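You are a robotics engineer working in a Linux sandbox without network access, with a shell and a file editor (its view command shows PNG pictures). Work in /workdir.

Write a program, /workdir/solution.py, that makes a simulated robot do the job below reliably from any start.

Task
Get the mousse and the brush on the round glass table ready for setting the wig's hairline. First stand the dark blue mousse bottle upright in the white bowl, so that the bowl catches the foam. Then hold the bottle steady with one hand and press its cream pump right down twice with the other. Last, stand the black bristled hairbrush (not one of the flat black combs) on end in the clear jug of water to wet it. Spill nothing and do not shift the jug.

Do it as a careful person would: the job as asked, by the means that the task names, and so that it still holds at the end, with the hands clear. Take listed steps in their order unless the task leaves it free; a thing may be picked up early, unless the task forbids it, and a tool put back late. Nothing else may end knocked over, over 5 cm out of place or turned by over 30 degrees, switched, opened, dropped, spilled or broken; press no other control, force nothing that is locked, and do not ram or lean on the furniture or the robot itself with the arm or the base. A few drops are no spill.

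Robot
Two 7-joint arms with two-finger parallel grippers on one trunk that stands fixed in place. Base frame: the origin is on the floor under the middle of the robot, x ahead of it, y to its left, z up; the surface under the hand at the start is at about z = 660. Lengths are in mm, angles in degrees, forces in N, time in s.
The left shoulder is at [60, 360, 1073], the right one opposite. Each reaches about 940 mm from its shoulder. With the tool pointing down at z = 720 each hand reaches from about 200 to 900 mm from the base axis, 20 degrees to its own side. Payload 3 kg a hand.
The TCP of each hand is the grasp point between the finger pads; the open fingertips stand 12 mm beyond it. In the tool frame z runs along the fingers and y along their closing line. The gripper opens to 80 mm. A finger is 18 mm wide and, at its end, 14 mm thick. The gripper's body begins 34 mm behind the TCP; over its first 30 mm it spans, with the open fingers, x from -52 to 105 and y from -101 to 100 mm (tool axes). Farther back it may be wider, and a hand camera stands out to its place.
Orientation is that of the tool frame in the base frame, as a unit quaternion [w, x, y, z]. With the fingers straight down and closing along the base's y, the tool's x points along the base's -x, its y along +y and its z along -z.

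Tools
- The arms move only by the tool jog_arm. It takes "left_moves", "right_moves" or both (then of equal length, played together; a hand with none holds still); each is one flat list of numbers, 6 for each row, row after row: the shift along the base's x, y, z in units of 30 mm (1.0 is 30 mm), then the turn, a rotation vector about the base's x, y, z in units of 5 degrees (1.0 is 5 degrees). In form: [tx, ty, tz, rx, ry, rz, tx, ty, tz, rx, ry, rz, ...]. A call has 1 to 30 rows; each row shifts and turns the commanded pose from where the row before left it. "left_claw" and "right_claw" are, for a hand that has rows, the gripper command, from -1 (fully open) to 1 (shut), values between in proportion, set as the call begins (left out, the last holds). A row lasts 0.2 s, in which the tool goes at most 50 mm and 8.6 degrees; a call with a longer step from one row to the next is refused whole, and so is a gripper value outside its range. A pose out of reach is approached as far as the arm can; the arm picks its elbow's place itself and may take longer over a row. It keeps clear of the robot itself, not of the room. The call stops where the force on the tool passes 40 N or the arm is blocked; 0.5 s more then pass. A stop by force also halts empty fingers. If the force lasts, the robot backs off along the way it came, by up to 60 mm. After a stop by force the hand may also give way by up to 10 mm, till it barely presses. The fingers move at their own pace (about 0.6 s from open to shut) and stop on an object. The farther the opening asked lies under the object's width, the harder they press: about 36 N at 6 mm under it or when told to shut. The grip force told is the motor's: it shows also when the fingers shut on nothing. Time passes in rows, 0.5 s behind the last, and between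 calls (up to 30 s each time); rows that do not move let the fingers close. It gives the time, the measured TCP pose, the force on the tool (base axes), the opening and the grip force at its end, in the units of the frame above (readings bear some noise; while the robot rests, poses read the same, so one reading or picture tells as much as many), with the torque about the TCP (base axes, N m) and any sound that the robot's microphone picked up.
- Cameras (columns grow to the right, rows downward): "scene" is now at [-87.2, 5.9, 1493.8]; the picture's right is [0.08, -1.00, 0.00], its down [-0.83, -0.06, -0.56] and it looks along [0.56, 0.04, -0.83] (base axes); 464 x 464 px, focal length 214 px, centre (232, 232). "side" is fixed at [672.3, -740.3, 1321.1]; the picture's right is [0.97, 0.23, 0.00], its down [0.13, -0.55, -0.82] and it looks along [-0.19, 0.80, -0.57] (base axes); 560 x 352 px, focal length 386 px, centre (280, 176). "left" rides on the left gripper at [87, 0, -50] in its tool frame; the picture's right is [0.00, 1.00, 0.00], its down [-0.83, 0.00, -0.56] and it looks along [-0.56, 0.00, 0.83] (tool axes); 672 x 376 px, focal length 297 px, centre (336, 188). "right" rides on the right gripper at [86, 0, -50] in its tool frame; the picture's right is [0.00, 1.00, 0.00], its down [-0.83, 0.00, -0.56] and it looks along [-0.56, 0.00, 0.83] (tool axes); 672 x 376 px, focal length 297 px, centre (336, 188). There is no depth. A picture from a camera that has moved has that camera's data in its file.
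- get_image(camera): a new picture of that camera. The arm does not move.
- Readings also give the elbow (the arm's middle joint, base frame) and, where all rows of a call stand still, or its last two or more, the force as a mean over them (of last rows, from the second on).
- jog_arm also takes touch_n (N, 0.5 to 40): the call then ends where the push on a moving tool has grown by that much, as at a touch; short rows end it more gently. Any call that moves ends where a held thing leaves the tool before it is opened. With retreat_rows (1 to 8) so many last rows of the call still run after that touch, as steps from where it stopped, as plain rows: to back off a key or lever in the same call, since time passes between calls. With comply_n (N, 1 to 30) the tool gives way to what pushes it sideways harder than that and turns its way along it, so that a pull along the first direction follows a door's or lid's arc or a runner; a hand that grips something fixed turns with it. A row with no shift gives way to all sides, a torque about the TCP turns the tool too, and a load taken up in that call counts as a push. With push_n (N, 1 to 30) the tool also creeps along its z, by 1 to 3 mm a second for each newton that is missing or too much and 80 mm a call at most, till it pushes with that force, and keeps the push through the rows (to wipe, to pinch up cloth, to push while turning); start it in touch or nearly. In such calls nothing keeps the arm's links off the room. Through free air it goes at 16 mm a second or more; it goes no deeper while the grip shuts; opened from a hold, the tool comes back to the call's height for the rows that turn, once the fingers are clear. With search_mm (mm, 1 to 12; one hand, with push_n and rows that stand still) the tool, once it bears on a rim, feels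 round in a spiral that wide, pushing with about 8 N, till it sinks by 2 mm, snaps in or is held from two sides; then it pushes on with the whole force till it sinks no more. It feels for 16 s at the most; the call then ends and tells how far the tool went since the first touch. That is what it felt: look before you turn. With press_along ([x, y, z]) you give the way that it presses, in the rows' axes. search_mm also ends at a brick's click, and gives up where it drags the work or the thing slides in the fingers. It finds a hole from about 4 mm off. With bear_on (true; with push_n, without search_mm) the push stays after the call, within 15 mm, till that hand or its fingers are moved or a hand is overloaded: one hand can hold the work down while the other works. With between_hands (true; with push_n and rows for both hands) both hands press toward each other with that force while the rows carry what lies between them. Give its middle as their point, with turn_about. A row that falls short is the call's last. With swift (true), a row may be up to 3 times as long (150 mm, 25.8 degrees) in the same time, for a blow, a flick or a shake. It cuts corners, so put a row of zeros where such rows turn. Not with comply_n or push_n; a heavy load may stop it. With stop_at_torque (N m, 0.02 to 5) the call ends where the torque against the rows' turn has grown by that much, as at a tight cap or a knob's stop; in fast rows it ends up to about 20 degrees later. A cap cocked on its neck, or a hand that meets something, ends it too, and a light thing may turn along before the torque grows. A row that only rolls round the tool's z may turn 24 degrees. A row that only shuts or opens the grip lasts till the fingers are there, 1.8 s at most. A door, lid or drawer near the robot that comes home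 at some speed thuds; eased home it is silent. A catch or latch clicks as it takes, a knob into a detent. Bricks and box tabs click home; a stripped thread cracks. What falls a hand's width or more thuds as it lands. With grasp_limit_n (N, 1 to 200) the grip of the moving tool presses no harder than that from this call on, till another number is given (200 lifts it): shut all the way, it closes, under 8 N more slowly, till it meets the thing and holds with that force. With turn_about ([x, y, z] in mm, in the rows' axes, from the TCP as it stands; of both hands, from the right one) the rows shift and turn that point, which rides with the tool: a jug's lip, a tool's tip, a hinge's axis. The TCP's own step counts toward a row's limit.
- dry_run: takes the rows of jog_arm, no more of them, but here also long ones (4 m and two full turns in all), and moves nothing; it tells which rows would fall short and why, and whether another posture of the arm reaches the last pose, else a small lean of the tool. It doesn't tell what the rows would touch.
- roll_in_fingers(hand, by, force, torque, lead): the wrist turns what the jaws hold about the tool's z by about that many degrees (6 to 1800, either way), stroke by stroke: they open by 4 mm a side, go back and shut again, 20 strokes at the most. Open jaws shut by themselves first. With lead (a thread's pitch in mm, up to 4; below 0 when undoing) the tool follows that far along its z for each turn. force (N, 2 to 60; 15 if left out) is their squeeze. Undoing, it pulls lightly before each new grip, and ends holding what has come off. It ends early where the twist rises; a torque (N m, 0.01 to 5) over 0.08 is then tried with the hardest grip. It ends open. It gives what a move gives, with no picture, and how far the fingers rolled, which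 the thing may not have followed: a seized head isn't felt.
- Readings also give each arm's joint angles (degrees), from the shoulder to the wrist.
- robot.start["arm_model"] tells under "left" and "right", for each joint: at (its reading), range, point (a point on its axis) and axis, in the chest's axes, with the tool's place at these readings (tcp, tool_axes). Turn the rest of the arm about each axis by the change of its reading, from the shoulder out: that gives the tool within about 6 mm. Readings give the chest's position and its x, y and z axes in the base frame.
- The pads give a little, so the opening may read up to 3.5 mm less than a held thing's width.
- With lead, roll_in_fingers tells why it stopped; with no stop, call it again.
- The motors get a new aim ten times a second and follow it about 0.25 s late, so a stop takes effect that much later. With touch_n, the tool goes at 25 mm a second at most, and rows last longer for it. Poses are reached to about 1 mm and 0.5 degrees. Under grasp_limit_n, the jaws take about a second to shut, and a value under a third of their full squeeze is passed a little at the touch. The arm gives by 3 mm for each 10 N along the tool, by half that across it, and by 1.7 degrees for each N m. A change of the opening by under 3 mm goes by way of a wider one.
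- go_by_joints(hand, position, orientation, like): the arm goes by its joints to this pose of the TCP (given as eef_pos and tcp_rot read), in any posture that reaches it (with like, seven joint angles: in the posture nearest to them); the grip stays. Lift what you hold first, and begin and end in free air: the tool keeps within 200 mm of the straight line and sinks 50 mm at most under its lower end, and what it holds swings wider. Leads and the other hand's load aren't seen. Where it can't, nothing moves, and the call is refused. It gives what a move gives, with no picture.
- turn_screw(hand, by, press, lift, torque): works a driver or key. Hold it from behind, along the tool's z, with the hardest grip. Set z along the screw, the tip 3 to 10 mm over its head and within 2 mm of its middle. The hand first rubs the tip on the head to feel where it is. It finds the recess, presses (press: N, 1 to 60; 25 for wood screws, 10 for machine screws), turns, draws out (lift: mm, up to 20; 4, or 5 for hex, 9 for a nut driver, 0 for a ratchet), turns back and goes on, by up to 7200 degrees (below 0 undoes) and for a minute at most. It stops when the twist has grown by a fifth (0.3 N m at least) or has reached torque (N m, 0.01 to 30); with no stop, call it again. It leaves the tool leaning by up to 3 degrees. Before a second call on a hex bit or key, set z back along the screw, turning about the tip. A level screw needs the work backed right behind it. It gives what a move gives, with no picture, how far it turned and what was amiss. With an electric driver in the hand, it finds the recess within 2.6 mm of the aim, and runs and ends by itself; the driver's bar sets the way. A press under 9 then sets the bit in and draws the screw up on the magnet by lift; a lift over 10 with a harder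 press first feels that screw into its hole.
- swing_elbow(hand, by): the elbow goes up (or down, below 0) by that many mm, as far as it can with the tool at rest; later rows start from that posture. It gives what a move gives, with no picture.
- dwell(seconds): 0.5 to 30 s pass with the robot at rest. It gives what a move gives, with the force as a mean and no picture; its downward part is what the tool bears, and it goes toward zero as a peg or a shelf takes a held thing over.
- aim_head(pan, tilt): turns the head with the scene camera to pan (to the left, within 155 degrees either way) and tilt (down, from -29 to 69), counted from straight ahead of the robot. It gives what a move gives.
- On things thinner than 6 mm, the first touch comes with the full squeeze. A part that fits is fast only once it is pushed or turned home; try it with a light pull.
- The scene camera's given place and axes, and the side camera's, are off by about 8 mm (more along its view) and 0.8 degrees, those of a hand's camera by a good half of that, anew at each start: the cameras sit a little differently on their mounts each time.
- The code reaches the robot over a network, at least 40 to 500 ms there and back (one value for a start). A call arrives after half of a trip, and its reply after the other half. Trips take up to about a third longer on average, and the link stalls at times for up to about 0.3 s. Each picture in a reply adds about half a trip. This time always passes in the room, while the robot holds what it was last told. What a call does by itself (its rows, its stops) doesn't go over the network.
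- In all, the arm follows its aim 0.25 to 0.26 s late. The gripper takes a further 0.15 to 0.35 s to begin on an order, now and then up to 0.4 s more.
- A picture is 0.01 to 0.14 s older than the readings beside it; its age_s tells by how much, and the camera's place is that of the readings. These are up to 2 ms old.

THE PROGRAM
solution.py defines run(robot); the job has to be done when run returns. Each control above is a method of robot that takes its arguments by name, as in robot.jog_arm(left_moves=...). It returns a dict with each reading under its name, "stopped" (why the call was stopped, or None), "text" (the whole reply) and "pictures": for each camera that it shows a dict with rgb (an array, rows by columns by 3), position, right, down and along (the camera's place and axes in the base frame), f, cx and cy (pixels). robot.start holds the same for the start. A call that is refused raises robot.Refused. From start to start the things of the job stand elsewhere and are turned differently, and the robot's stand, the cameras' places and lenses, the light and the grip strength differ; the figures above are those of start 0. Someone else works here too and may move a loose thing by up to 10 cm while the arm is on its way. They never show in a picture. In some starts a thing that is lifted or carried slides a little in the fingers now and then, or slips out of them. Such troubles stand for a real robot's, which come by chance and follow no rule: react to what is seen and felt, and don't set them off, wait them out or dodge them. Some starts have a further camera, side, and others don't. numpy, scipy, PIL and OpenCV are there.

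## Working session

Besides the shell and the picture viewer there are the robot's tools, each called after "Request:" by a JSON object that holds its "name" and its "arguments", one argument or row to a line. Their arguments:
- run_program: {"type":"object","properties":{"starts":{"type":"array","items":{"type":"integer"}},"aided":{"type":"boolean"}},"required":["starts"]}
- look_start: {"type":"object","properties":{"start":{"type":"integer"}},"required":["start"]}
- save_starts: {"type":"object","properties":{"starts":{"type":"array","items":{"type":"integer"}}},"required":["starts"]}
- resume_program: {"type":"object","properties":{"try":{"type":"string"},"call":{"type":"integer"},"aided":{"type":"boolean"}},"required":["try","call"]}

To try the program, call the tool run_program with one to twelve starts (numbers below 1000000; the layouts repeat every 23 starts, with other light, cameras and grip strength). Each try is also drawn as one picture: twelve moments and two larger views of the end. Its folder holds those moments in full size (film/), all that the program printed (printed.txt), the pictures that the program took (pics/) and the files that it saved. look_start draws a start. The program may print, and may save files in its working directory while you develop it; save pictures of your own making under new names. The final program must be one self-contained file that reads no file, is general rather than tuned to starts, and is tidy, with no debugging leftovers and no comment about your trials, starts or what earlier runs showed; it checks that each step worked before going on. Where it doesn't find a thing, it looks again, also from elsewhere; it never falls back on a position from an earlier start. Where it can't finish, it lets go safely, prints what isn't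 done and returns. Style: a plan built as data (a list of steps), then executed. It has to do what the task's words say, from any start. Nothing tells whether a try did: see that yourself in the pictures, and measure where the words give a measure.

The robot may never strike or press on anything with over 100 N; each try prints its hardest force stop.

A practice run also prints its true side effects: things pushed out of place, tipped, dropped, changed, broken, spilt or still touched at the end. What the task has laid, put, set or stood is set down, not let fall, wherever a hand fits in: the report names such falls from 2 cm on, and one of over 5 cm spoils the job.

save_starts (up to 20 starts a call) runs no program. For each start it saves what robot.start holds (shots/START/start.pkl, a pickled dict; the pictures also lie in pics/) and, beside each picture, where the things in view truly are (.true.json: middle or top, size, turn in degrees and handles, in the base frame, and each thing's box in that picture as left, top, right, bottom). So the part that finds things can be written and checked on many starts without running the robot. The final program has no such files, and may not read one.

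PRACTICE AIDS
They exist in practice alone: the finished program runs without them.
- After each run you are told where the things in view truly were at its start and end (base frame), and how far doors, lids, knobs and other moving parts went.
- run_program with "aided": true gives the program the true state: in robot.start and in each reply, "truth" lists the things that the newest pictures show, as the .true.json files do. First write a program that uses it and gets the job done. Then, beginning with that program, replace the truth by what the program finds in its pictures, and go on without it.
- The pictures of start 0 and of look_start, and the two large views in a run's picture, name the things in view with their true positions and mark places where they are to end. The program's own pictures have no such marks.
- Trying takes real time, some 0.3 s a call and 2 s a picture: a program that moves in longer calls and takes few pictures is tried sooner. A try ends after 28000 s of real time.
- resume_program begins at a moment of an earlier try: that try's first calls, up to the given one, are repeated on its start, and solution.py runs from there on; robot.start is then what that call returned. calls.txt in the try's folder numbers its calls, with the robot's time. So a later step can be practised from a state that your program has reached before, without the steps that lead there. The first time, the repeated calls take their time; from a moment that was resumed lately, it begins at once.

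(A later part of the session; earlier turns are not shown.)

```bash
cd /workdir && ls -la . dev && cat dev/p0_head.py dev/p1_motion.py
```

```text
.:
total 60
drwxr-xr-x  8 agent agent  4096 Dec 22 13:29 .
drwxr-xr-x 22 root  root   4096 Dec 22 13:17 ..
drwxr-xr-x  2 agent agent  4096 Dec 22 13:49 dev
-rw-r--r--  1 agent agent   792 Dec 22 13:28 mont.py
drwxr-xr-x  2 agent agent  4096 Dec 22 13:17 pics
drwxr-xr-x 12 agent agent  4096 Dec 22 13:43 runs
drwxr-xr-x 42 agent agent  4096 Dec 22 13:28 shots
-rw-r--r--  1 agent agent 18758 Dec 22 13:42 solution.py
drwxr-xr-x  3 agent agent  4096 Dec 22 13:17 start0
-rw-r--r--  1 agent agent  1183 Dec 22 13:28 tab.py
drwxr-xr-x  2 agent agent  4096 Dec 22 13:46 v

dev:
total 96
drwxr-xr-x 2 agent agent  4096 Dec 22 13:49 .
drwxr-xr-x 8 agent agent  4096 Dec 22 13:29 ..
-rw-r--r-- 1 agent agent  2187 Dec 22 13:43 ba.py
-rw-r--r-- 1 agent agent  3964 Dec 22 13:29 base.py
-rw-r--r-- 1 agent agent  1904 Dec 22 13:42 debug.py
-rw-r--r-- 1 agent agent   405 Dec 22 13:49 ed.py
-rw-r--r-- 1 agent agent   651 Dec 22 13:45 f1.py
-rw-r--r-- 1 agent agent  1857 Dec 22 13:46 offl.py
-rw-r--r-- 1 agent agent  2825 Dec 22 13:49 p0_head.py
-rw-r--r-- 1 agent agent 13439 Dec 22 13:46 p1_motion.py
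-rw-r--r-- 1 agent agent  1575 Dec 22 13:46 p2_truth.py
-rw-r--r-- 1 agent agent 23145 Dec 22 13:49 p3_job.py
-rw-r--r-- 1 agent agent  2383 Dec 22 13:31 reach.py
-rw-r--r-- 1 agent agent   628 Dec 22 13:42 t_survey.py
-rw-r--r-- 1 agent agent   811 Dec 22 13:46 truthpose.py
-rw-r--r-- 1 agent agent  1676 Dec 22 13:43 viz.py
"""Stand the mousse in the bowl, pump it twice, and stand the brush in the water jug.

Lengths are in mm, angles in degrees, forces in N. A pose is a 4 x 4 matrix in the base frame.
A thing's own frame has its origin at the end it stands on, with z along its length.
"""
from dataclasses import dataclass, replace
from itertools import product

import cv2
import numpy as np
from scipy.optimize import least_squares
from scipy.spatial.transform import Rotation

HANDS = ("left", "right")
OTHER = {"left": "right", "right": "left"}
X, Y, UP = np.eye(3)
TABLE_Z = 660.0
TRAVEL_Z = TABLE_Z + 330.0


class Setback(Exception):
    """A step did not work out; it may be tried again after a new look."""


# ---------------------------------------------------------------- geometry

def unit(v):
    return v / np.maximum(np.linalg.norm(v, axis=-1, keepdims=True), 1e-9)


def heading(angle):
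    angle = np.radians(angle)
    return np.stack([np.cos(angle), np.sin(angle), np.zeros_like(angle)], -1)


def pose(position=(0, 0, 0), rotation=np.eye(3)):
    position = np.asarray(position, float)
    out = np.zeros(np.broadcast_shapes(position.shape[:-1], rotation.shape[:-2]) + (4, 4))
    out[..., :3, :3], out[..., :3, 3], out[..., 3, 3] = rotation, position, 1
    return out


def turn(axis, angle):
    return pose(rotation=Rotation.from_rotvec(np.multiply.outer(angle, axis), degrees=True).as_matrix())


def aimed(z, x):
    """The rotation with this z axis whose x axis lies nearest to x."""
    z = unit(np.asarray(z, float))
    y = unit(np.cross(z, x))
    return np.stack(np.broadcast_arrays(np.cross(y, z), y, z), -1)


def place(poses):
    return poses[..., :3, 3]


def shifted(poses, by):
    return pose(by) @ poses


def raised_to(poses, z):
    return shifted(poses, np.multiply.outer(np.maximum(z - poses[..., 2, 3], 0), UP))


def backed(poses, by):
    return poses @ pose((0, 0, -by))


def carry(poses, points):
    """Points of a pose's own frame, in the base frame."""
    return points @ np.swapaxes(poses[..., :3, :3], -1, -2) + poses[..., None, :3, 3]


def between(a, b):
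    """The shift and the rotation vector that lead from pose a to pose b."""
    spin = Rotation.from_matrix(b[..., :3, :3] @ np.swapaxes(a[..., :3, :3], -1, -2))
    return place(b) - place(a), spin.as_rotvec(degrees=True)


def stepped(a, shift, spin):
    return pose(place(a) + shift, Rotation.from_rotvec(spin, degrees=True).as_matrix() @ a[..., :3, :3])


def apart(a, b):
    """Level distance between the origins of two poses."""
    return np.linalg.norm((place(a) - place(b))[..., :2], axis=-1)


def angle_between(u, v):
    return np.degrees(np.arccos(np.clip((unit(u) * unit(v)).sum(-1), -1, 1)))


def grid(*axes):
    return np.stack(np.meshgrid(*axes, indexing="ij"), -1).reshape(-1, len(axes)).astype(float)


# ---------------------------------------------------------------- arms and path planning

# Bodies are sets of balls (x, y, z, radius); these are in the tool frame.
HAND_BALLS = np.array([(0, y, z, 25) for y in (-80, -53, -27, 0, 27, 53, 80) for z in (-56, -82)]
                      + [(-36, 0, -60, 22), (92, 0, -62, 22), (58, 0, -85, 12), (0, 0, -135, 46),
                         (0, -72, -128, 30), (0, 72, -120, 24), (0, 0, -190, 50), (0, 0, -245, 50)], float)
FINGERTIP = 12.0
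CAMERA_IN_TOOL = pose((87, 0, -50), aimed((-0.562, 0, 0.827), Y))
POSTURES = np.array([[0, 20, 0, 130, 0, 40, 0], [-30, 40, 20, 130, 90, 70, 0], [30, 40, -20, 130, -90, 70, 0],
                     [0, 20, 0, 130, 0, 10, -160], [-30, 40, 20, 130, 70, 50, -140],
                     [30, 40, -20, 130, -70, 50, -140], [40, 30, 0, 120, 0, 40, 80]], float)


def finger_balls(opening):
    return np.array([(0, side * (opening / 2 + out), z, 11) for side in (-1, 1) for out, z in ((7, 2), (14, -20))])


def camera_pose(eye, target, picture_down):
    """The tool pose that puts the hand's camera at eye, looking at target."""
    along = unit(np.asarray(target, float) - eye)
    return pose(eye, aimed(along, np.cross(picture_down, along))) @ np.linalg.inv(CAMERA_IN_TOOL)


class Arm:
    """Kinematics of one arm, for many postures at once."""

    def __init__(self, start, hand):
        model = start["arm_model"][hand]
        chest = pose(start["chest position"], np.array(start["chest axes"]).T)
        self.hand = hand
        self.zero = np.array(model["at"])
        self.low, self.high = np.array(model["range"]).T
        self.points = carry(chest, np.array(model["point"]))
        self.axes = unit(np.array(model["axis"]) @ chest[:3, :3].T)
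        self.tool = chest @ pose(model["tcp"], np.array(model["tool_axes"]).T)

    def forward(self, joints):
        """Tool poses, and a point on and the direction of each joint's axis."""
        rotation, offset = np.tile(np.eye(3), (len(joints), 1, 1)), 0
        points, axes = [], []
        for point, axis, angle in zip(self.points, self.axes, np.radians(joints - self.zero).T):
            points.append(rotation @ point + offset)
            axes.append(rotation @ axis)
            cross, angle = np.cross(np.eye(3), axis), angle[:, None, None]
            rotation = rotation @ (np.eye(3) + np.sin(angle) * cross + (1 - np.cos(angle)) * (cross @ cross))
            offset = points[-1] - rotation @ point
        return pose(offset, rotation) @ self.tool, np.stack(points, 1), np.stack(axes, 1)

    def solve(self, goals, joints, rounds):
        """Postures near the given ones for the goals, whether they reach them, and their agility."""
        middle, half = (self.high + self.low) / 2, (self.high - self.low) / 2
        for left in range(rounds, 0, -1):
            tools, points, axes = self.forward(joints)
            shift, spin = between(tools, goals)
            error = np.hstack([shift / 300, np.radians(spin)])
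            rates = np.concatenate([np.cross(axes, place(tools)[:, None] - points) / 300, axes], 2)
            jacobian = rates.transpose(0, 2, 1)
            off = (joints - middle) / half
            ease = -(0.01 * off + 0.15 * off ** 7)[..., None] * (left > 2)
            square = jacobian @ rates
            step = (ease + rates @ np.linalg.solve(square + 1e-3 * np.eye(6), error[..., None] - jacobian @ ease))
            step = step[..., 0] / np.maximum(1, np.abs(step).max(1) / 0.35)
            joints = np.clip(joints + np.degrees(step), self.low, self.high)
        return joints, np.abs(error).max(1) < 0.01, np.sqrt(np.abs(np.linalg.eigvalsh(square)[:, 0]))

    def balls(self, joints):
        """Centres and radii of the balls that cover the hand and the arm."""
        tools, points, axes = self.forward(joints)
        shoulder, elbow, wrist = points[:, 0], points[:, 3], points[:, 4]
        links = [(wrist, 58), (wrist + 70 * axes[:, 5], 52), (wrist - 70 * axes[:, 5], 52)]
        links += [(wrist + part * (elbow - wrist), 75) for part in (0.25, 0.5, 0.75, 1)]
        links += [(elbow + part * (shoulder - elbow), 75) for part in (0.3, 0.6)]
        centres = np.concatenate([carry(tools, HAND_BALLS[:, :3]), np.stack([c for c, _ in links], 1)], 1)
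        return centres, np.r_[HAND_BALLS[:, 3], [radius for _, radius in links]]


def post_gap(points, centre, radius, top):
    """Distance of points from an upright cylinder."""
    out = np.linalg.norm(points[..., :2] - centre[:2], axis=-1) - radius
    return corner_gap(out, points[..., 2] - top)


def corner_gap(out, above):
    return np.hypot(np.maximum(out, 0), np.maximum(above, 0)) + np.minimum(np.maximum(out, above), 0)


@dataclass
class Room:
    """What an arm has to keep clear of, besides the table."""
    posts: dict
    far_edge: float
    other_arm: tuple

    def gaps(self, centres, radii, ignore=()):
        """For each set of balls, its distance from each obstacle."""
        x, z = centres[..., 0], centres[..., 2]
        others, other_radii = self.other_arm
        squares = (centres ** 2).sum(-1)[..., None] - 2 * centres @ others.T + (others ** 2).sum(-1)
        gaps = [corner_gap(x - 155, z - 745),
                corner_gap(self.far_edge - x, z - TABLE_Z - 105),
                corner_gap(self.far_edge + 70 - x, z - TABLE_Z - 380),
                (np.sqrt(np.abs(squares)) - other_radii).min(-1)]
        gaps += [post_gap(centres, *post) + 1000 * (name in ignore) for name, post in self.posts.items()]
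        return np.stack([(gap - radii).min(-1) for gap in gaps], -1)


@dataclass
class Route:
    hand: str
    option: int
    poses: np.ndarray
    joints: np.ndarray
    cost: float


class Routes:
    """Candidate paths of one arm, grown leg by leg; those that collide or are out of reach drop out."""

    def __init__(self, arm, room, first, postures=POSTURES, opening=80):
        self.arm, self.room, self.fingers = arm, room, finger_balls(opening)
        self.option = np.repeat(np.arange(len(first)), len(postures))
        joints, reached, agility = arm.solve(first[self.option], np.tile(postures, (len(first), 1)), 40)
        self.poses, self.joints = first[self.option, None], joints[:, None]
        self.worries = self.worry(first[self.option], joints, reached, agility, self.fingers, ())
        self.extra = np.zeros(len(joints))
        self.select(np.unique(np.c_[self.option, np.round(joints[:, 4:] / 60), reached], axis=0, return_index=True)[1])
        self.prune()

    @property
    def last(self):
        return self.poses[:, -1]

    @property
    def costs(self):
        return self.worries.sum(1) + self.extra

    def worry(self, tools, joints, reached, agility, load, ignore):
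        centres, radii = self.arm.balls(joints)
        over_table = (centres[..., 2] - radii).min(1) - TABLE_Z
        low = np.concatenate([centres[:, :-3], carry(tools, load[..., :3])], 1)
        low_radii = np.r_[radii[:-3], load.reshape(-1, *load.shape[-2:])[0, :, 3]]
        gaps = np.c_[self.room.gaps(low, low_radii, ignore), over_table]
        slack = np.minimum(joints - self.arm.low, self.arm.high - joints).min(1)
        ease = np.c_[gaps / 40, slack / 25, agility / 0.25, (centres[:, -3, 2] - 950) / 200]
        return 10 * np.clip(1 - ease, 0, None) ** 2 + np.where((ease < 0.1) | ~reached[:, None], np.inf, 0)

    def select(self, rows):
        for name in ("option", "poses", "joints", "worries", "extra"):
            setattr(self, name, getattr(self, name)[rows])

    def prune(self, most=None):
        order = np.argsort(self.costs)[:most]
        self.select(order[np.isfinite(self.costs[order])])

    def branch(self, count):
        """Give each route so many copies, and tell for each route which copy it is."""
        self.select(np.repeat(np.arange(len(self.option)), count))
        return np.arange(len(self.option)) % count

    def extend(self, goals, load=None, ignore=()):
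        if not len(goals):
            return
        shift, spin = between(self.last, goals)
        steps = int(max(np.linalg.norm(shift, axis=1).max() / 40, np.linalg.norm(spin, axis=1).max() / 12)) + 1
        joints = self.joints[:, -1]
        for part in np.arange(1, steps + 1) / steps:
            tools = stepped(self.last, part * shift, part * spin)
            joints, reached, agility = self.arm.solve(tools, joints, 4)
            worries = self.worry(tools, joints, reached, agility, self.fingers if load is None else load, ignore)
            self.worries = np.maximum(self.worries, worries)
        self.extra = self.extra + np.abs(joints - self.joints[:, -1]).max(1) / 150
        self.poses = np.concatenate([self.poses, goals[:, None]], 1)
        self.joints = np.concatenate([self.joints, joints[:, None]], 1)
        self.prune()

    def best(self, count=1):
        self.prune(count)
        return [Route(self.arm.hand, *row) for row in zip(self.option, self.poses, self.joints, self.costs)]


def cheapest(routes, purpose):
    if not routes:
        raise Setback(f"there is no clear way to {purpose}")
    return min(routes, key=lambda route: route.cost)


class Body:
    """The robot's hands, moved by poses."""

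    def __init__(self, robot):
        self.robot, self.state = robot, robot.start
        self.arms = {hand: Arm(robot.start, hand) for hand in HANDS}
        self.aim = {hand: self.tool(hand) for hand in HANDS}

    def tool(self, hand):
        quaternion = np.roll(self.state[f"{hand}_tcp_rot"], -1)
        return pose(self.state[f"{hand}_eef_pos"], Rotation.from_quat(quaternion).as_matrix())

    def joints(self, hand):
        return np.array(self.state[f"{hand}_joint angles"])

    def balls(self, hand, joints=None):
        centres, radii = self.arms[hand].balls((self.joints(hand) if joints is None else joints)[None])
        return centres[0], radii

    def opening(self, hand):
        return self.state[f"{hand}_opening"]

    def upward_force(self, hand):
        return self.state[f"{hand}_ft_force"][2]

    def glide(self, goals, pace=40.0, spin_pace=7.5, **options):
        """Move hands straight to their goals by pace mm a row; tell why it stopped early, if it did."""
        ways = {hand: between(self.aim[hand], goal) for hand, goal in goals.items()}
        rows = int(max(max(np.linalg.norm(shift) / pace, np.linalg.norm(spin) / spin_pace)
                       for shift, spin in ways.values())) + 1
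        for done in range(0, rows, 30):
            moves = {f"{hand}_moves": (np.r_[shift / 30, spin / 5] / rows).tolist() * min(30, rows - done)
                     for hand, (shift, spin) in ways.items()}
            self.state = self.robot.jog_arm(**moves, **options)
            if self.state["stopped"]:
                break
        stopped = self.state["stopped"]
        for hand, goal in goals.items():
            shift, spin = between(self.tool(hand), goal)
            if not stopped and (np.linalg.norm(shift) > 14 or np.linalg.norm(spin) > 5):
                stopped = f"the {hand} hand fell short of its goal"
        self.aim.update({hand: self.tool(hand) for hand in goals} if stopped else goals)
        return stopped

    def move(self, hand, goal, **options):
        stopped = self.glide({hand: goal}, **options)
        if stopped:
            raise Setback(stopped)

    def feel(self, hand, goal, force):
        """Creep toward the goal and tell whether something was touched on the way."""
        return bool(self.glide({hand: goal}, pace=2.0, touch_n=force))

    def grip(self, hand, opening, **options):
        claw = {f"{hand}_moves": [0.0] * 6, f"{hand}_claw": float(np.clip(1 - opening / 40, -1, 1))}
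        self.state = self.robot.jog_arm(**claw, **options)

    def weigh(self, hand):
        self.state = self.robot.dwell(seconds=1.0)
        return -self.upward_force(hand)

    def rise(self, hand):
        """Go up to the travel height, drawing in toward the shoulder if the reach runs out."""
        for inward in (0, 70, 70):
            if self.aim[hand][2, 3] < TRAVEL_Z - 15:
                toward = unit((self.arms[hand].points[0] - place(self.aim[hand])) * (1, 1, 0))
                self.glide({hand: shifted(raised_to(self.aim[hand], TRAVEL_Z), inward * toward)})

    def swing(self, hand, goal, joints, splits=3):
        """Change to a pose and posture high above the things, in several hops if one is too wide."""
        quaternion = np.roll(Rotation.from_matrix(goal[:3, :3]).as_quat(), 1)
        try:
            self.state = self.robot.go_by_joints(hand=hand, position=place(goal).tolist(),
                                                 orientation=quaternion.tolist(), like=joints.tolist())
        except self.robot.Refused as refusal:
            if not splits:
                raise Setback(str(refusal)) from refusal
            arm, halfway = self.arms[hand], (self.joints(hand) + joints)[None] / 2
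            via = raised_to(arm.forward(halfway)[0], TRAVEL_Z)
            self.swing(hand, via[0], arm.solve(via, halfway, 10)[0][0], splits - 1)
            self.swing(hand, goal, joints, splits - 1)
        self.aim[hand] = self.tool(hand) if self.state["stopped"] else goal
        if self.state["stopped"]:
            raise Setback(self.state["stopped"])

    def enter(self, route):
        """Bring an empty hand to the first pose of a route."""
        self.rise(route.hand)
        self.swing(route.hand, route.poses[0], route.joints[0])
```

```bash
cd /workdir && cat dev/p3_job.py
```

```text
# ---------------------------------------------------------------- the job

POSTS = {"bottle": (27, 180), "bowl": (67, 57), "jug": (68, 116), "wax stick": (25, 106)}  # radius, height
PUMP_TOP, PUMP_STROKE = 173.0, 13.0
BOWL_FLOOR, JUG_FLOOR = 4.0, 5.0
BOTTLE_BALLS = np.array([(0, 0, z, 27) for z in (22, 60, 100, 150)], float)
BRUSH_BALLS = np.array([(-8, 0, z, 22) for z in (15, 45, 75, 105, 150, 190, 232)], float)
HELD_WIDTH = {"bottle": (43, 53), "brush": (7, 24)}
WIG_STAND_FROM_TABLE = 260.0

# Camera place, its target and the way the picture's down points, for each hand.
SURVEY = [{"left": ((380, 200, 1090), (430, 150, 660), X), "right": ((380, -130, 1090), (430, -80, 660), X)},
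          {"left": ((570, 260, 1080), (720, 230, 660), X), "right": ((570, -120, 1080), (700, -60, 660), X)}]
SECOND_SURVEY = [{"left": ((620, 380, 1080), (700, 300, 660), X), "right": ((620, 40, 1080), (760, 100, 660), X)},
                 {"left": ((470, 60, 1120), (520, 80, 660), X), "right": ((470, -280, 1120), (520, -200, 660), X)}]
PARKED = {"left": ((400, 540, 1100), (580, 160, 700), X), "right": ((400, -480, 1100), (580, -60, 700), X)}


def viewpoint(eye, target, picture_down):
    return camera_pose(np.array(eye, float), target, picture_down)


def rod_grasp(short, height, pitch):
    """A tool pose in a thing's frame: across it, camera toward its top, pitched toward its foot."""
    return pose((-short, 0, height)) @ turn(Y, pitch) @ pose(rotation=aimed(X, UP))


BOTTLE_GRASP = rod_grasp(2, 103, 12)
BRUSH_GRASPS = np.array([rod_grasp(9, height, 6) for height in (185, 170)])
NECK_GRASPS = np.array([rod_grasp(9, 136, pitch) @ turn(UP, roll) for pitch in (-8, 0, 8) for roll in (0, 180)])
BRUSH_IN_JUG = pose((8, 0, JUG_FLOOR)) @ turn(Y, 10)


def in_tool(grasps, balls):
    """A held thing's balls in the tool frame of each grasp."""
    centres = carry(np.linalg.inv(grasps), balls[:, :3])
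    return np.concatenate([centres, np.broadcast_to(balls[:, 3:], centres.shape[:-1] + (1,))], -1)


def lean(thing):
    return angle_between(thing[..., :3, 2], UP)


@dataclass
class Load:
    """A held thing, its pose in the tool frame, and the poses by which the hand came from the table."""
    name: str
    hand: str
    seat: np.ndarray
    trail: list


class Job:
    def __init__(self, robot):
        self.body = Body(robot)
        self.eyes = Eyes(self.body)
        self.things = {}
        self.nozzle = self.clutter = self.load = self.press_route = None
        self.parking = {}
        for hand, arm in self.body.arms.items():
            spot = viewpoint(*PARKED[hand])[None]
            self.parking[hand] = Route(hand, 0, spot, arm.solve(spot, POSTURES[:1], 40)[0], 0)

    # Looking

    def survey(self, needed=("table", "bottle", "bowl", "brush", "jug")):
        """Find the things on the table, from further viewpoints if one is missing."""
        shots = []
        for stops in (SURVEY, SECOND_SURVEY):
            for stop in stops + [PARKED]:
                self.body.glide({hand: viewpoint(*stop[hand]) for hand in HANDS})
                shots += [self.eyes.shoot(hand) for hand in HANDS]
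            self.eyes.calibrate(shots)
            views = [self.eyes.view(shot) for shot in shots]
            found = {name: self.eyes.find(name, views) for name in ("table", "wax stick", "bottle", "bowl", "brush", "jug")}
            missing = [name for name, thing in found.items() if thing is None]
            self.things.update({name: thing for name, thing in found.items() if thing is not None})
            if not missing:
                break
        if set(missing) & set(needed):
            raise Setback(f"the {' and the '.join(missing)} cannot be seen")
        self.nozzle = self.eyes.nozzle(views, self.things["bottle"])
        self.clutter = self.eyes.flat_things(views)

    def follow(self, name, views):
        """Update a thing's pose from new pictures and tell how far it has moved."""
        before = self.things[name]
        now = self.eyes.find(name, views, near=before)
        if now is None:
            raise Setback(f"the {name} is not where it was")
        self.things[name] = now
        ends = np.array([(0, 0, 0), (0, 0, 150)])
        return np.linalg.norm(carry(now, ends) - carry(before, ends), axis=1).max()

    # Planning

    def room(self, hand, other_route=None):
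        other = OTHER[hand]
        if other_route is None:
            balls = self.body.balls(other)
        else:
            joints = other_route.joints
            centres, radii = self.body.arms[other].balls(np.r_[joints, (joints[1:] + joints[:-1]) / 2])
            balls = centres.reshape(-1, 3), np.tile(radii, len(centres))
        posts = {name: (place(self.things[name]), radius, TABLE_Z + height)
                 for name, (radius, height) in POSTS.items() if name in self.things}
        return Room(posts, self.things["table"][0, 3] + WIG_STAND_FROM_TABLE, balls)

    def plan_picks(self, hand, name, tools, costs, opening):
        """Routes of four poses: overhead, ready, at the grasp, and just lifted."""
        routes = Routes(self.body.arms[hand], self.room(hand), raised_to(backed(tools, 70), TRAVEL_Z), opening=opening)
        routes.extra = costs[routes.option]
        routes.prune(200)
        routes.extend(backed(tools, 70)[routes.option], ignore=[name])
        routes.extend(tools[routes.option], ignore=[name])
        routes.extend(shifted(routes.last, 30 * UP), ignore=[name])
        return routes

    def plan_transfers(self, name, vessel, starts, grasps, costs, seat, balls, opening):
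        """Routes that go on from a pick: upright, over the vessel, in it, backed off, and overhead."""
        goals = pose(place(self.things[vessel])) @ turn(UP, np.arange(0, 360, 15)) @ seat
        hover = POSTS[vessel][1] + 20
        loads, found = in_tool(grasps, balls), []
        for hand in HANDS:
            routes = self.plan_picks(hand, name, starts @ grasps, costs, opening)
            routes.prune(60)
            ways = grid((0, 70), (-75, 0, 75))
            extra_height, swivel = ways[routes.branch(len(ways))].T
            routes.extra = routes.extra + extra_height / 30 + np.abs(swivel) / 100
            upright = pose(rotation=aimed(UP, np.cross(starts[:, :3, 1], UP))) @ grasps
            upright = pose(rotation=aimed(UP, heading(swivel))) @ upright[routes.option]
            upright[:, :2, 3] = routes.last[:, :2, 3]
            upright[:, 2, 3] += TABLE_Z + hover + extra_height
            routes.extend(upright, loads[routes.option], ignore=[name])
            routes.prune(30)
            over = shifted(goals[routes.branch(len(goals))], hover * UP) @ grasps[routes.option]
            over = raised_to(over, routes.last[:, 2, 3])
            swept = angle_between(routes.last[:, :3, 1], over[:, :3, 1])
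            routes.extra = routes.extra + np.where(swept < 165, swept / 120, np.inf)
            routes.extend(over, loads[routes.option], ignore=[name, vessel])
            inside = routes.last.copy()
            inside[:, 2, 3] = (goals[0] @ grasps[routes.option])[:, 2, 3]
            routes.extend(inside, ignore=[name])
            routes.extend(backed(routes.last, 70), ignore=[name])
            routes.extend(raised_to(routes.last, TRAVEL_Z), ignore=[name])
            found += routes.best(30)
        return sorted(found, key=lambda route: route.cost)

    def plan_bottle(self):
        """The route for the bottle, chosen so that the other hand can reach the pump at its end."""
        starts = self.things["bottle"] @ turn(UP, np.arange(0, 360, 15))
        grasps = np.broadcast_to(BOTTLE_GRASP, starts.shape)
        foam_on_hand = np.interp(angle_between(starts[:, :3, 0], self.nozzle), (35, 70, 120, 160), (0, 6, 6, 2.5))
        routes = self.plan_transfers("bottle", "bowl", starts, grasps, foam_on_hand, pose((0, 0, BOWL_FLOOR)),
                                     BOTTLE_BALLS, 80)
        press_costs = {}
        for route in routes:
            hold = Route(route.hand, 0, route.poses[6:7], route.joints[6:7], 0)
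            key = (route.hand, *np.round(hold.poses[0, :2, 2], 2))
            if key not in press_costs:
                presses = self.plan_presses(hold, hold.poses[0] @ np.linalg.inv(BOTTLE_GRASP))
                press_costs[key] = presses[0].cost if presses else np.inf
            route.cost += press_costs[key]
        route = cheapest([route for route in routes if np.isfinite(route.cost)], "bring the bottle to the bowl")
        return route, np.linalg.inv(BOTTLE_GRASP)

    def plan_presses(self, hold, bottle):
        """Routes for the shut fingers: overhead, near, just over the pump, and at the end of its stroke."""
        hand = OTHER[hold.hand]
        pump = pose(carry(bottle, PUMP_TOP * UP[None])[0], aimed(UP, hold.poses[0, :3, 2]))
        ways = grid((-50, -25, 0, 25, 50), (20, 35, 50), (0, 180, -25, 25, 155, 205))
        tools = pump @ turn(UP, ways[:, 0]) @ turn(Y, ways[:, 1] + 180) @ turn(UP, ways[:, 2])
        tips = carry(tools, grid((-9, 9), (0,), (FINGERTIP,)))
        tools = shifted(tools, place(pump) - tips[np.arange(len(tips)), tips[..., 2].argmin(1)])
        near = backed(shifted(tools, 15 * UP), 50)
        routes = Routes(self.body.arms[hand], self.room(hand, hold), raised_to(near, TRAVEL_Z), opening=0)
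        routes.extra = (ways[:, 1] / 30 + 2.0 * (ways[:, 2] % 180 > 0))[routes.option]
        for goals in (near, shifted(tools, 12 * UP), shifted(tools, -PUMP_STROKE * UP)):
            routes.extend(goals[routes.option], np.array([(0, 0, 0, 0.0)]), ignore=["bottle"])
        return routes.best()

    def plan_brush(self, starts, grasps, costs):
        return self.plan_transfers("brush", "jug", starts, grasps, costs, BRUSH_IN_JUG, BRUSH_BALLS, 50)

    def free_spots(self):
        """Poses in which the brush could lie well on the table and clear of the rest, nearest first."""
        brush, table = self.things["brush"], self.things["table"]
        cells = grid(np.arange(-300, 301, 50), np.arange(-300, 301, 50), np.arange(0, 360, 30))
        spots = lying(cells[:, :2] + table[:2, 3], cells[:, 2], brush[2, 3]) @ pose((0, 0, -128))
        outline = carry(spots, BRUSH_BALLS[:, :3])
        own = carry(np.linalg.inv(brush), self.clutter)
        others = self.clutter[(np.abs(own[:, 1]) > 40) | (np.abs(own[:, 2] - 128) > 145)]
        spots = spots[(self.room("left").gaps(outline, BRUSH_BALLS[:, 3]).min(1) > 35)
                      & (np.linalg.norm(outline - place(table), axis=2).max(1) < TABLE_RADIUS - 70)
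                      & (np.linalg.norm(outline[:, :, None] - others, axis=3).min((1, 2), initial=99) > 50)]
        shift, spin = between(brush @ NECK_GRASPS[0], spots @ NECK_GRASPS[0])
        effort = np.linalg.norm(shift, axis=1) / 150 + np.linalg.norm(spin, axis=1) / 180
        order = np.argsort(effort)[:300]
        return spots[order], effort[order]

    def plan_relay(self):
        """Routes that lay the brush on a free spot from which it can be taken to the jug."""
        spots, effort = self.free_spots()
        loads, relays = in_tool(NECK_GRASPS, BRUSH_BALLS) - (0, 0, 0, 12), []
        for hand, height in product(HANDS, (0, 120)):
            tools = self.things["brush"] @ NECK_GRASPS
            routes = self.plan_picks(hand, "brush", tools, np.full(len(tools), height / 20), 40)
            routes.extend(shifted(routes.last, height * UP))
            routes.select([np.argmax(routes.option % 2 == roll) for roll in np.unique(routes.option % 2)])
            choice = routes.branch(len(spots))
            routes.extra = routes.extra + effort[choice]
            over = shifted(spots[choice] @ NECK_GRASPS[routes.option], (30 + height) * UP)
            routes.extend(over, loads[routes.option])
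            routes.extend(shifted(routes.last, -(30 + height) * UP))
            relays += routes.best(200)
        relays = sorted(relays, key=lambda route: route.cost)[:400]
        if not relays:
            return []
        spots = np.array([route.poses[-1] @ np.linalg.inv(NECK_GRASPS[route.option]) for route in relays])
        costs = np.array([route.cost for route in relays])
        onward = self.plan_brush(spots, np.broadcast_to(BRUSH_GRASPS[0], spots.shape), costs)
        return [replace(relays[route.option], cost=route.cost) for route in onward[:1]]

    def watch(self, route, vessel, height):
        """Post the idle hand where its camera sees the vessel and what the route brings to it."""
        hand, target = OTHER[route.hand], place(self.things[vessel]) + height * UP
        ways = grid(np.arange(0, 360, 15), (30, 42, 55), (320, 420), (-1, 1))
        rise = np.radians(ways[:, 1:2])
        outward = heading(ways[:, 0]) * np.cos(rise) + UP * np.sin(rise)
        eyes = target + ways[:, 2:3] * outward
        tools = camera_pose(eyes, target, ways[:, 3:] * UP)
        sights = np.r_[target + 55 * heading(np.arange(0, 360, 60)) - 30 * UP, [target + 50 * UP]]
        carrier = [self.body.balls(route.hand, joints) for joints in route.joints[5:7]]
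        others = np.array([(*self.things[name][:2, 3], TABLE_Z + z, radius) for name, (radius, top) in POSTS.items()
                           if name in self.things and name != vessel for z in range(25, top, 40)])
        hidden = sum(blocked(eyes, sights, *balls).mean(1) for balls in carrier + [(others[:, :3], others[:, 3])])
        frontal = np.abs(heading(ways[:, 0]) @ route.poses[5, :3, 2] - 0.25)
        costs = 8 * hidden + 3 * frontal ** 2 + ways[:, 2] / 70 + np.abs(ways[:, 1] - 42) / 20
        routes = Routes(self.body.arms[hand], self.room(hand, route), raised_to(tools, TRAVEL_Z))
        travel = np.abs(routes.joints[:, 0] - self.body.joints(hand)).max(1)
        routes.extra = costs[routes.option] + travel / 100
        routes.prune(150)
        routes.extend(tools[routes.option])
        post = cheapest(routes.best(), f"watch the {vessel}")
        self.body.enter(post)
        self.body.move(hand, post.poses[1])

    # Handling

    def park(self):
        for hand in HANDS:
            self.body.rise(hand)
        for hand in sorted(HANDS, key=lambda hand: apart(self.body.aim[hand], self.parking[hand].poses[0])):
            self.body.enter(self.parking[hand])
            self.body.grip(hand, 80)

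    def approach(self, name, route, seat, opening):
        """Go down to the route's ready pose, looking again on the way; give the grasp as last seen."""
        planned = route.poses[2] @ seat
        self.body.grip(route.hand, opening)
        for goal in (raised_to(route.poses[1], TABLE_Z + 260), route.poses[1]):
            self.body.move(route.hand, goal)
            if self.follow(name, self.eyes.look()) > 20:
                raise Setback(f"the {name} has been moved")
        thing = self.things[name]
        return pose(place(thing), aimed(thing[:3, 2], planned[:3, 0])) @ np.linalg.inv(seat)

    def take(self, name, hand, seat):
        self.body.grip(hand, 0)
        self.load = Load(name, hand, seat, [self.body.aim[hand]])
        self.check_hold()

    def check_hold(self):
        narrowest, widest = HELD_WIDTH[self.load.name]
        if not narrowest < self.body.opening(self.load.hand) < widest:
            raise Setback(f"the {self.load.name} is not firmly in the fingers")

    def bring(self, goal, pace=30.0):
        self.body.move(self.load.hand, goal, pace=pace, spin_pace=6.0)
        self.load.trail.append(goal)
        self.check_hold()

    def see_load(self, views):
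        """Measure how the held thing now sits in the fingers; give its pose."""
        load, tool = self.load, self.body.tool(self.load.hand)
        seat = self.eyes.seat(load, tool, views)
        if seat is None:
            raise Setback(f"the {load.name} is not seen in the hand")
        load.seat = seat
        return tool @ seat

    def set_into(self, vessel, route, seat, heights, force):
        """Lower the load into the vessel in stages, lining it up by sight at each, till it touches the floor."""
        hand = self.load.hand
        wanted = route.poses[6] @ seat
        for height in heights:
            before = self.things[vessel]
            views = self.eyes.look()
            self.see_load(views)
            if self.follow(vessel, views) > 12 and height != heights[0]:
                raise Setback(f"the {vessel} has been moved")
            wanted = shifted(wanted, place(self.things[vessel]) - place(before))
            self.bring(shifted(wanted, height * UP) @ np.linalg.inv(self.load.seat), pace=15.0)
        floor = wanted @ np.linalg.inv(self.load.seat)
        if not self.body.feel(hand, shifted(floor, -12 * UP), force):
            raise Setback(f"the {vessel}'s floor was not felt")
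        if self.see_load(self.eyes.look())[2, 3] > wanted[2, 3] + 8:
            raise Setback(f"the {self.load.name} has caught above the {vessel}'s floor")

    def let_go(self, opening=80):
        hand, self.load = self.load.hand, None
        self.body.grip(hand, opening)
        self.body.glide({hand: backed(self.body.aim[hand], 70)}, pace=15.0)

    def put_back(self):
        """Set what is still held down where it was taken from, and let go."""
        hand, trail = self.load.hand, self.load.trail
        while trail and self.body.opening(hand) > 4:
            goal = trail.pop()
            if goal[2, 3] > self.body.aim[hand][2, 3] - 10:
                self.body.glide({hand: goal}, pace=25.0)
            elif self.body.glide({hand: goal}, pace=5.0, spin_pace=3.0, touch_n=4):
                break
        self.let_go(80 if self.load.name == "bottle" else 50)

    def pick_brush(self, route, seat):
        hand = route.hand
        grasp = self.approach("brush", route, seat, 80)
        self.body.grip(hand, 40)
        self.body.move(hand, shifted(grasp, 8 * UP), pace=15.0)
        if not self.body.feel(hand, shifted(grasp, -10 * UP), 3):
            raise Setback("the table was not felt beside the brush")
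        self.body.aim[hand] = self.body.tool(hand)
        grasp[2, 3] = self.body.aim[hand][2, 3] + 1.5
        self.body.move(hand, grasp)
        self.take("brush", hand, seat)
        self.bring(shifted(grasp, 30 * UP), pace=10.0)

    def relay_brush(self, route):
        self.body.enter(route)
        self.pick_brush(route, np.linalg.inv(NECK_GRASPS[route.option]))
        for goal in (*route.poses[4:6], shifted(route.poses[6], 25 * UP)):
            self.bring(goal)
        self.body.glide({route.hand: shifted(route.poses[6], -6 * UP)}, pace=3.0, touch_n=4)
        self.let_go(45)
        self.park()

    # Steps

    def stand_bottle(self):
        route, seat = self.plan_bottle()
        hand = route.hand
        self.body.enter(route)
        self.watch(route, "bowl", 85)
        grasp = self.approach("bottle", route, seat, 80)
        self.body.move(hand, backed(grasp, 50))
        self.body.move(hand, grasp, pace=12.0)
        self.take("bottle", hand, seat)
        self.bring(shifted(grasp, 28 * UP), pace=10.0)
        for goal in route.poses[4:6]:
            self.see_load(self.eyes.look([hand]))
            self.bring(goal @ seat @ np.linalg.inv(self.load.seat))
        self.set_into("bowl", route, seat, (70, 30, 10), 3)
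        self.things["bottle"] = self.body.tool(hand) @ self.load.seat
        self.load.trail = []
        self.body.grip(hand, 70)
        self.things["bottle"] = self.see_load(self.eyes.look())
        self.check_bottle()

    def check_bottle(self):
        bottle = self.things["bottle"]
        if lean(bottle) > 6 or apart(bottle, self.things["bowl"]) > 18:
            raise Setback("the bottle does not stand upright in the bowl")

    def steady_bottle(self):
        """Hold the standing bottle, and bring the other hand's shut fingers over its pump."""
        holder, presser = self.load.hand, OTHER[self.load.hand]
        standing = pose(place(self.things["bottle"]), aimed(UP, self.body.aim[holder][:3, 2]))
        self.body.move(holder, standing @ BOTTLE_GRASP, pace=5.0, spin_pace=2.0)
        self.body.grip(holder, 0)
        self.check_hold()
        hold = Route(holder, 0, self.body.tool(holder)[None], self.body.joints(holder)[None], 0)
        self.press_route = cheapest(self.plan_presses(hold, self.see_load(self.eyes.look())), "reach the pump")
        self.body.enter(self.press_route)
        self.body.grip(presser, 0)
        self.body.move(presser, self.press_route.poses[1])

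    def press_pump(self):
        """Push till the pump has gone its stroke and the force rises at its stop, then let it come up."""
        hand, (over, down) = self.press_route.hand, self.press_route.poses[2:]
        self.check_hold()
        self.body.move(hand, over, pace=12.0)
        stopped = self.body.glide({hand: shifted(down, 2 * UP)}, pace=2.0)
        track = []
        while not stopped and len(track) < 10 and self.body.upward_force(hand) < 19:
            stopped = self.body.glide({hand: shifted(self.body.aim[hand], -1.9 * UP)}, pace=2.0)
            track.append((self.body.tool(hand)[2, 3] - down[2, 3], self.body.upward_force(hand)))
        self.body.move(hand, over, pace=5.0)
        if not track or abs(track[-1][0]) > 4.5 or not (stopped or track[-1][1] >= 19):
            raise Setback("the pump's stop was not felt")

    def leave_bottle(self):
        self.body.glide({self.press_route.hand: self.press_route.poses[1]})
        self.body.rise(self.press_route.hand)
        self.press_route = None
        self.let_go()
        self.park()
        self.survey()
        self.check_bottle()

    def stand_brush(self):
        for last_chance in (False, True):
            starts = np.broadcast_to(self.things["brush"], BRUSH_GRASPS.shape)
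            routes = self.plan_brush(starts, BRUSH_GRASPS, np.array([0, 1.0]))
            relays = [] if last_chance or (routes and routes[0].cost < 9) else self.plan_relay()
            if not relays:
                break
            self.relay_brush(cheapest(relays, "move the brush"))
            self.survey()
        route = cheapest(routes, "bring the brush to the jug")
        seat = np.linalg.inv(BRUSH_GRASPS[route.option])
        self.body.enter(route)
        self.watch(route, "jug", 130)
        self.pick_brush(route, seat)
        for goal in route.poses[4:6]:
            self.bring(goal)
        self.set_into("jug", route, seat, (128, 70, 12), 2.5)
        self.things["brush"] = self.body.tool(route.hand) @ self.load.seat
        self.let_go(60)
        self.eyes.look()
        self.park()

    def start_over(self):
        if self.load:
            self.put_back()
        self.park()
        self.survey()


def run(robot):
    job = Job(robot)
    for step in (job.survey, job.stand_bottle, job.steady_bottle, job.press_pump, job.press_pump, job.leave_bottle, job.stand_brush):
        for k in range(4):
            try:
                if k: job.start_over()
                step(); break
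            except Setback as e:
                print(step.__name__, 'SETBACK', str(e)[:150]); LOG.note('SETBACK', e)
                if step not in (job.stand_bottle, job.stand_brush): return
        else: return
    print('done')
```

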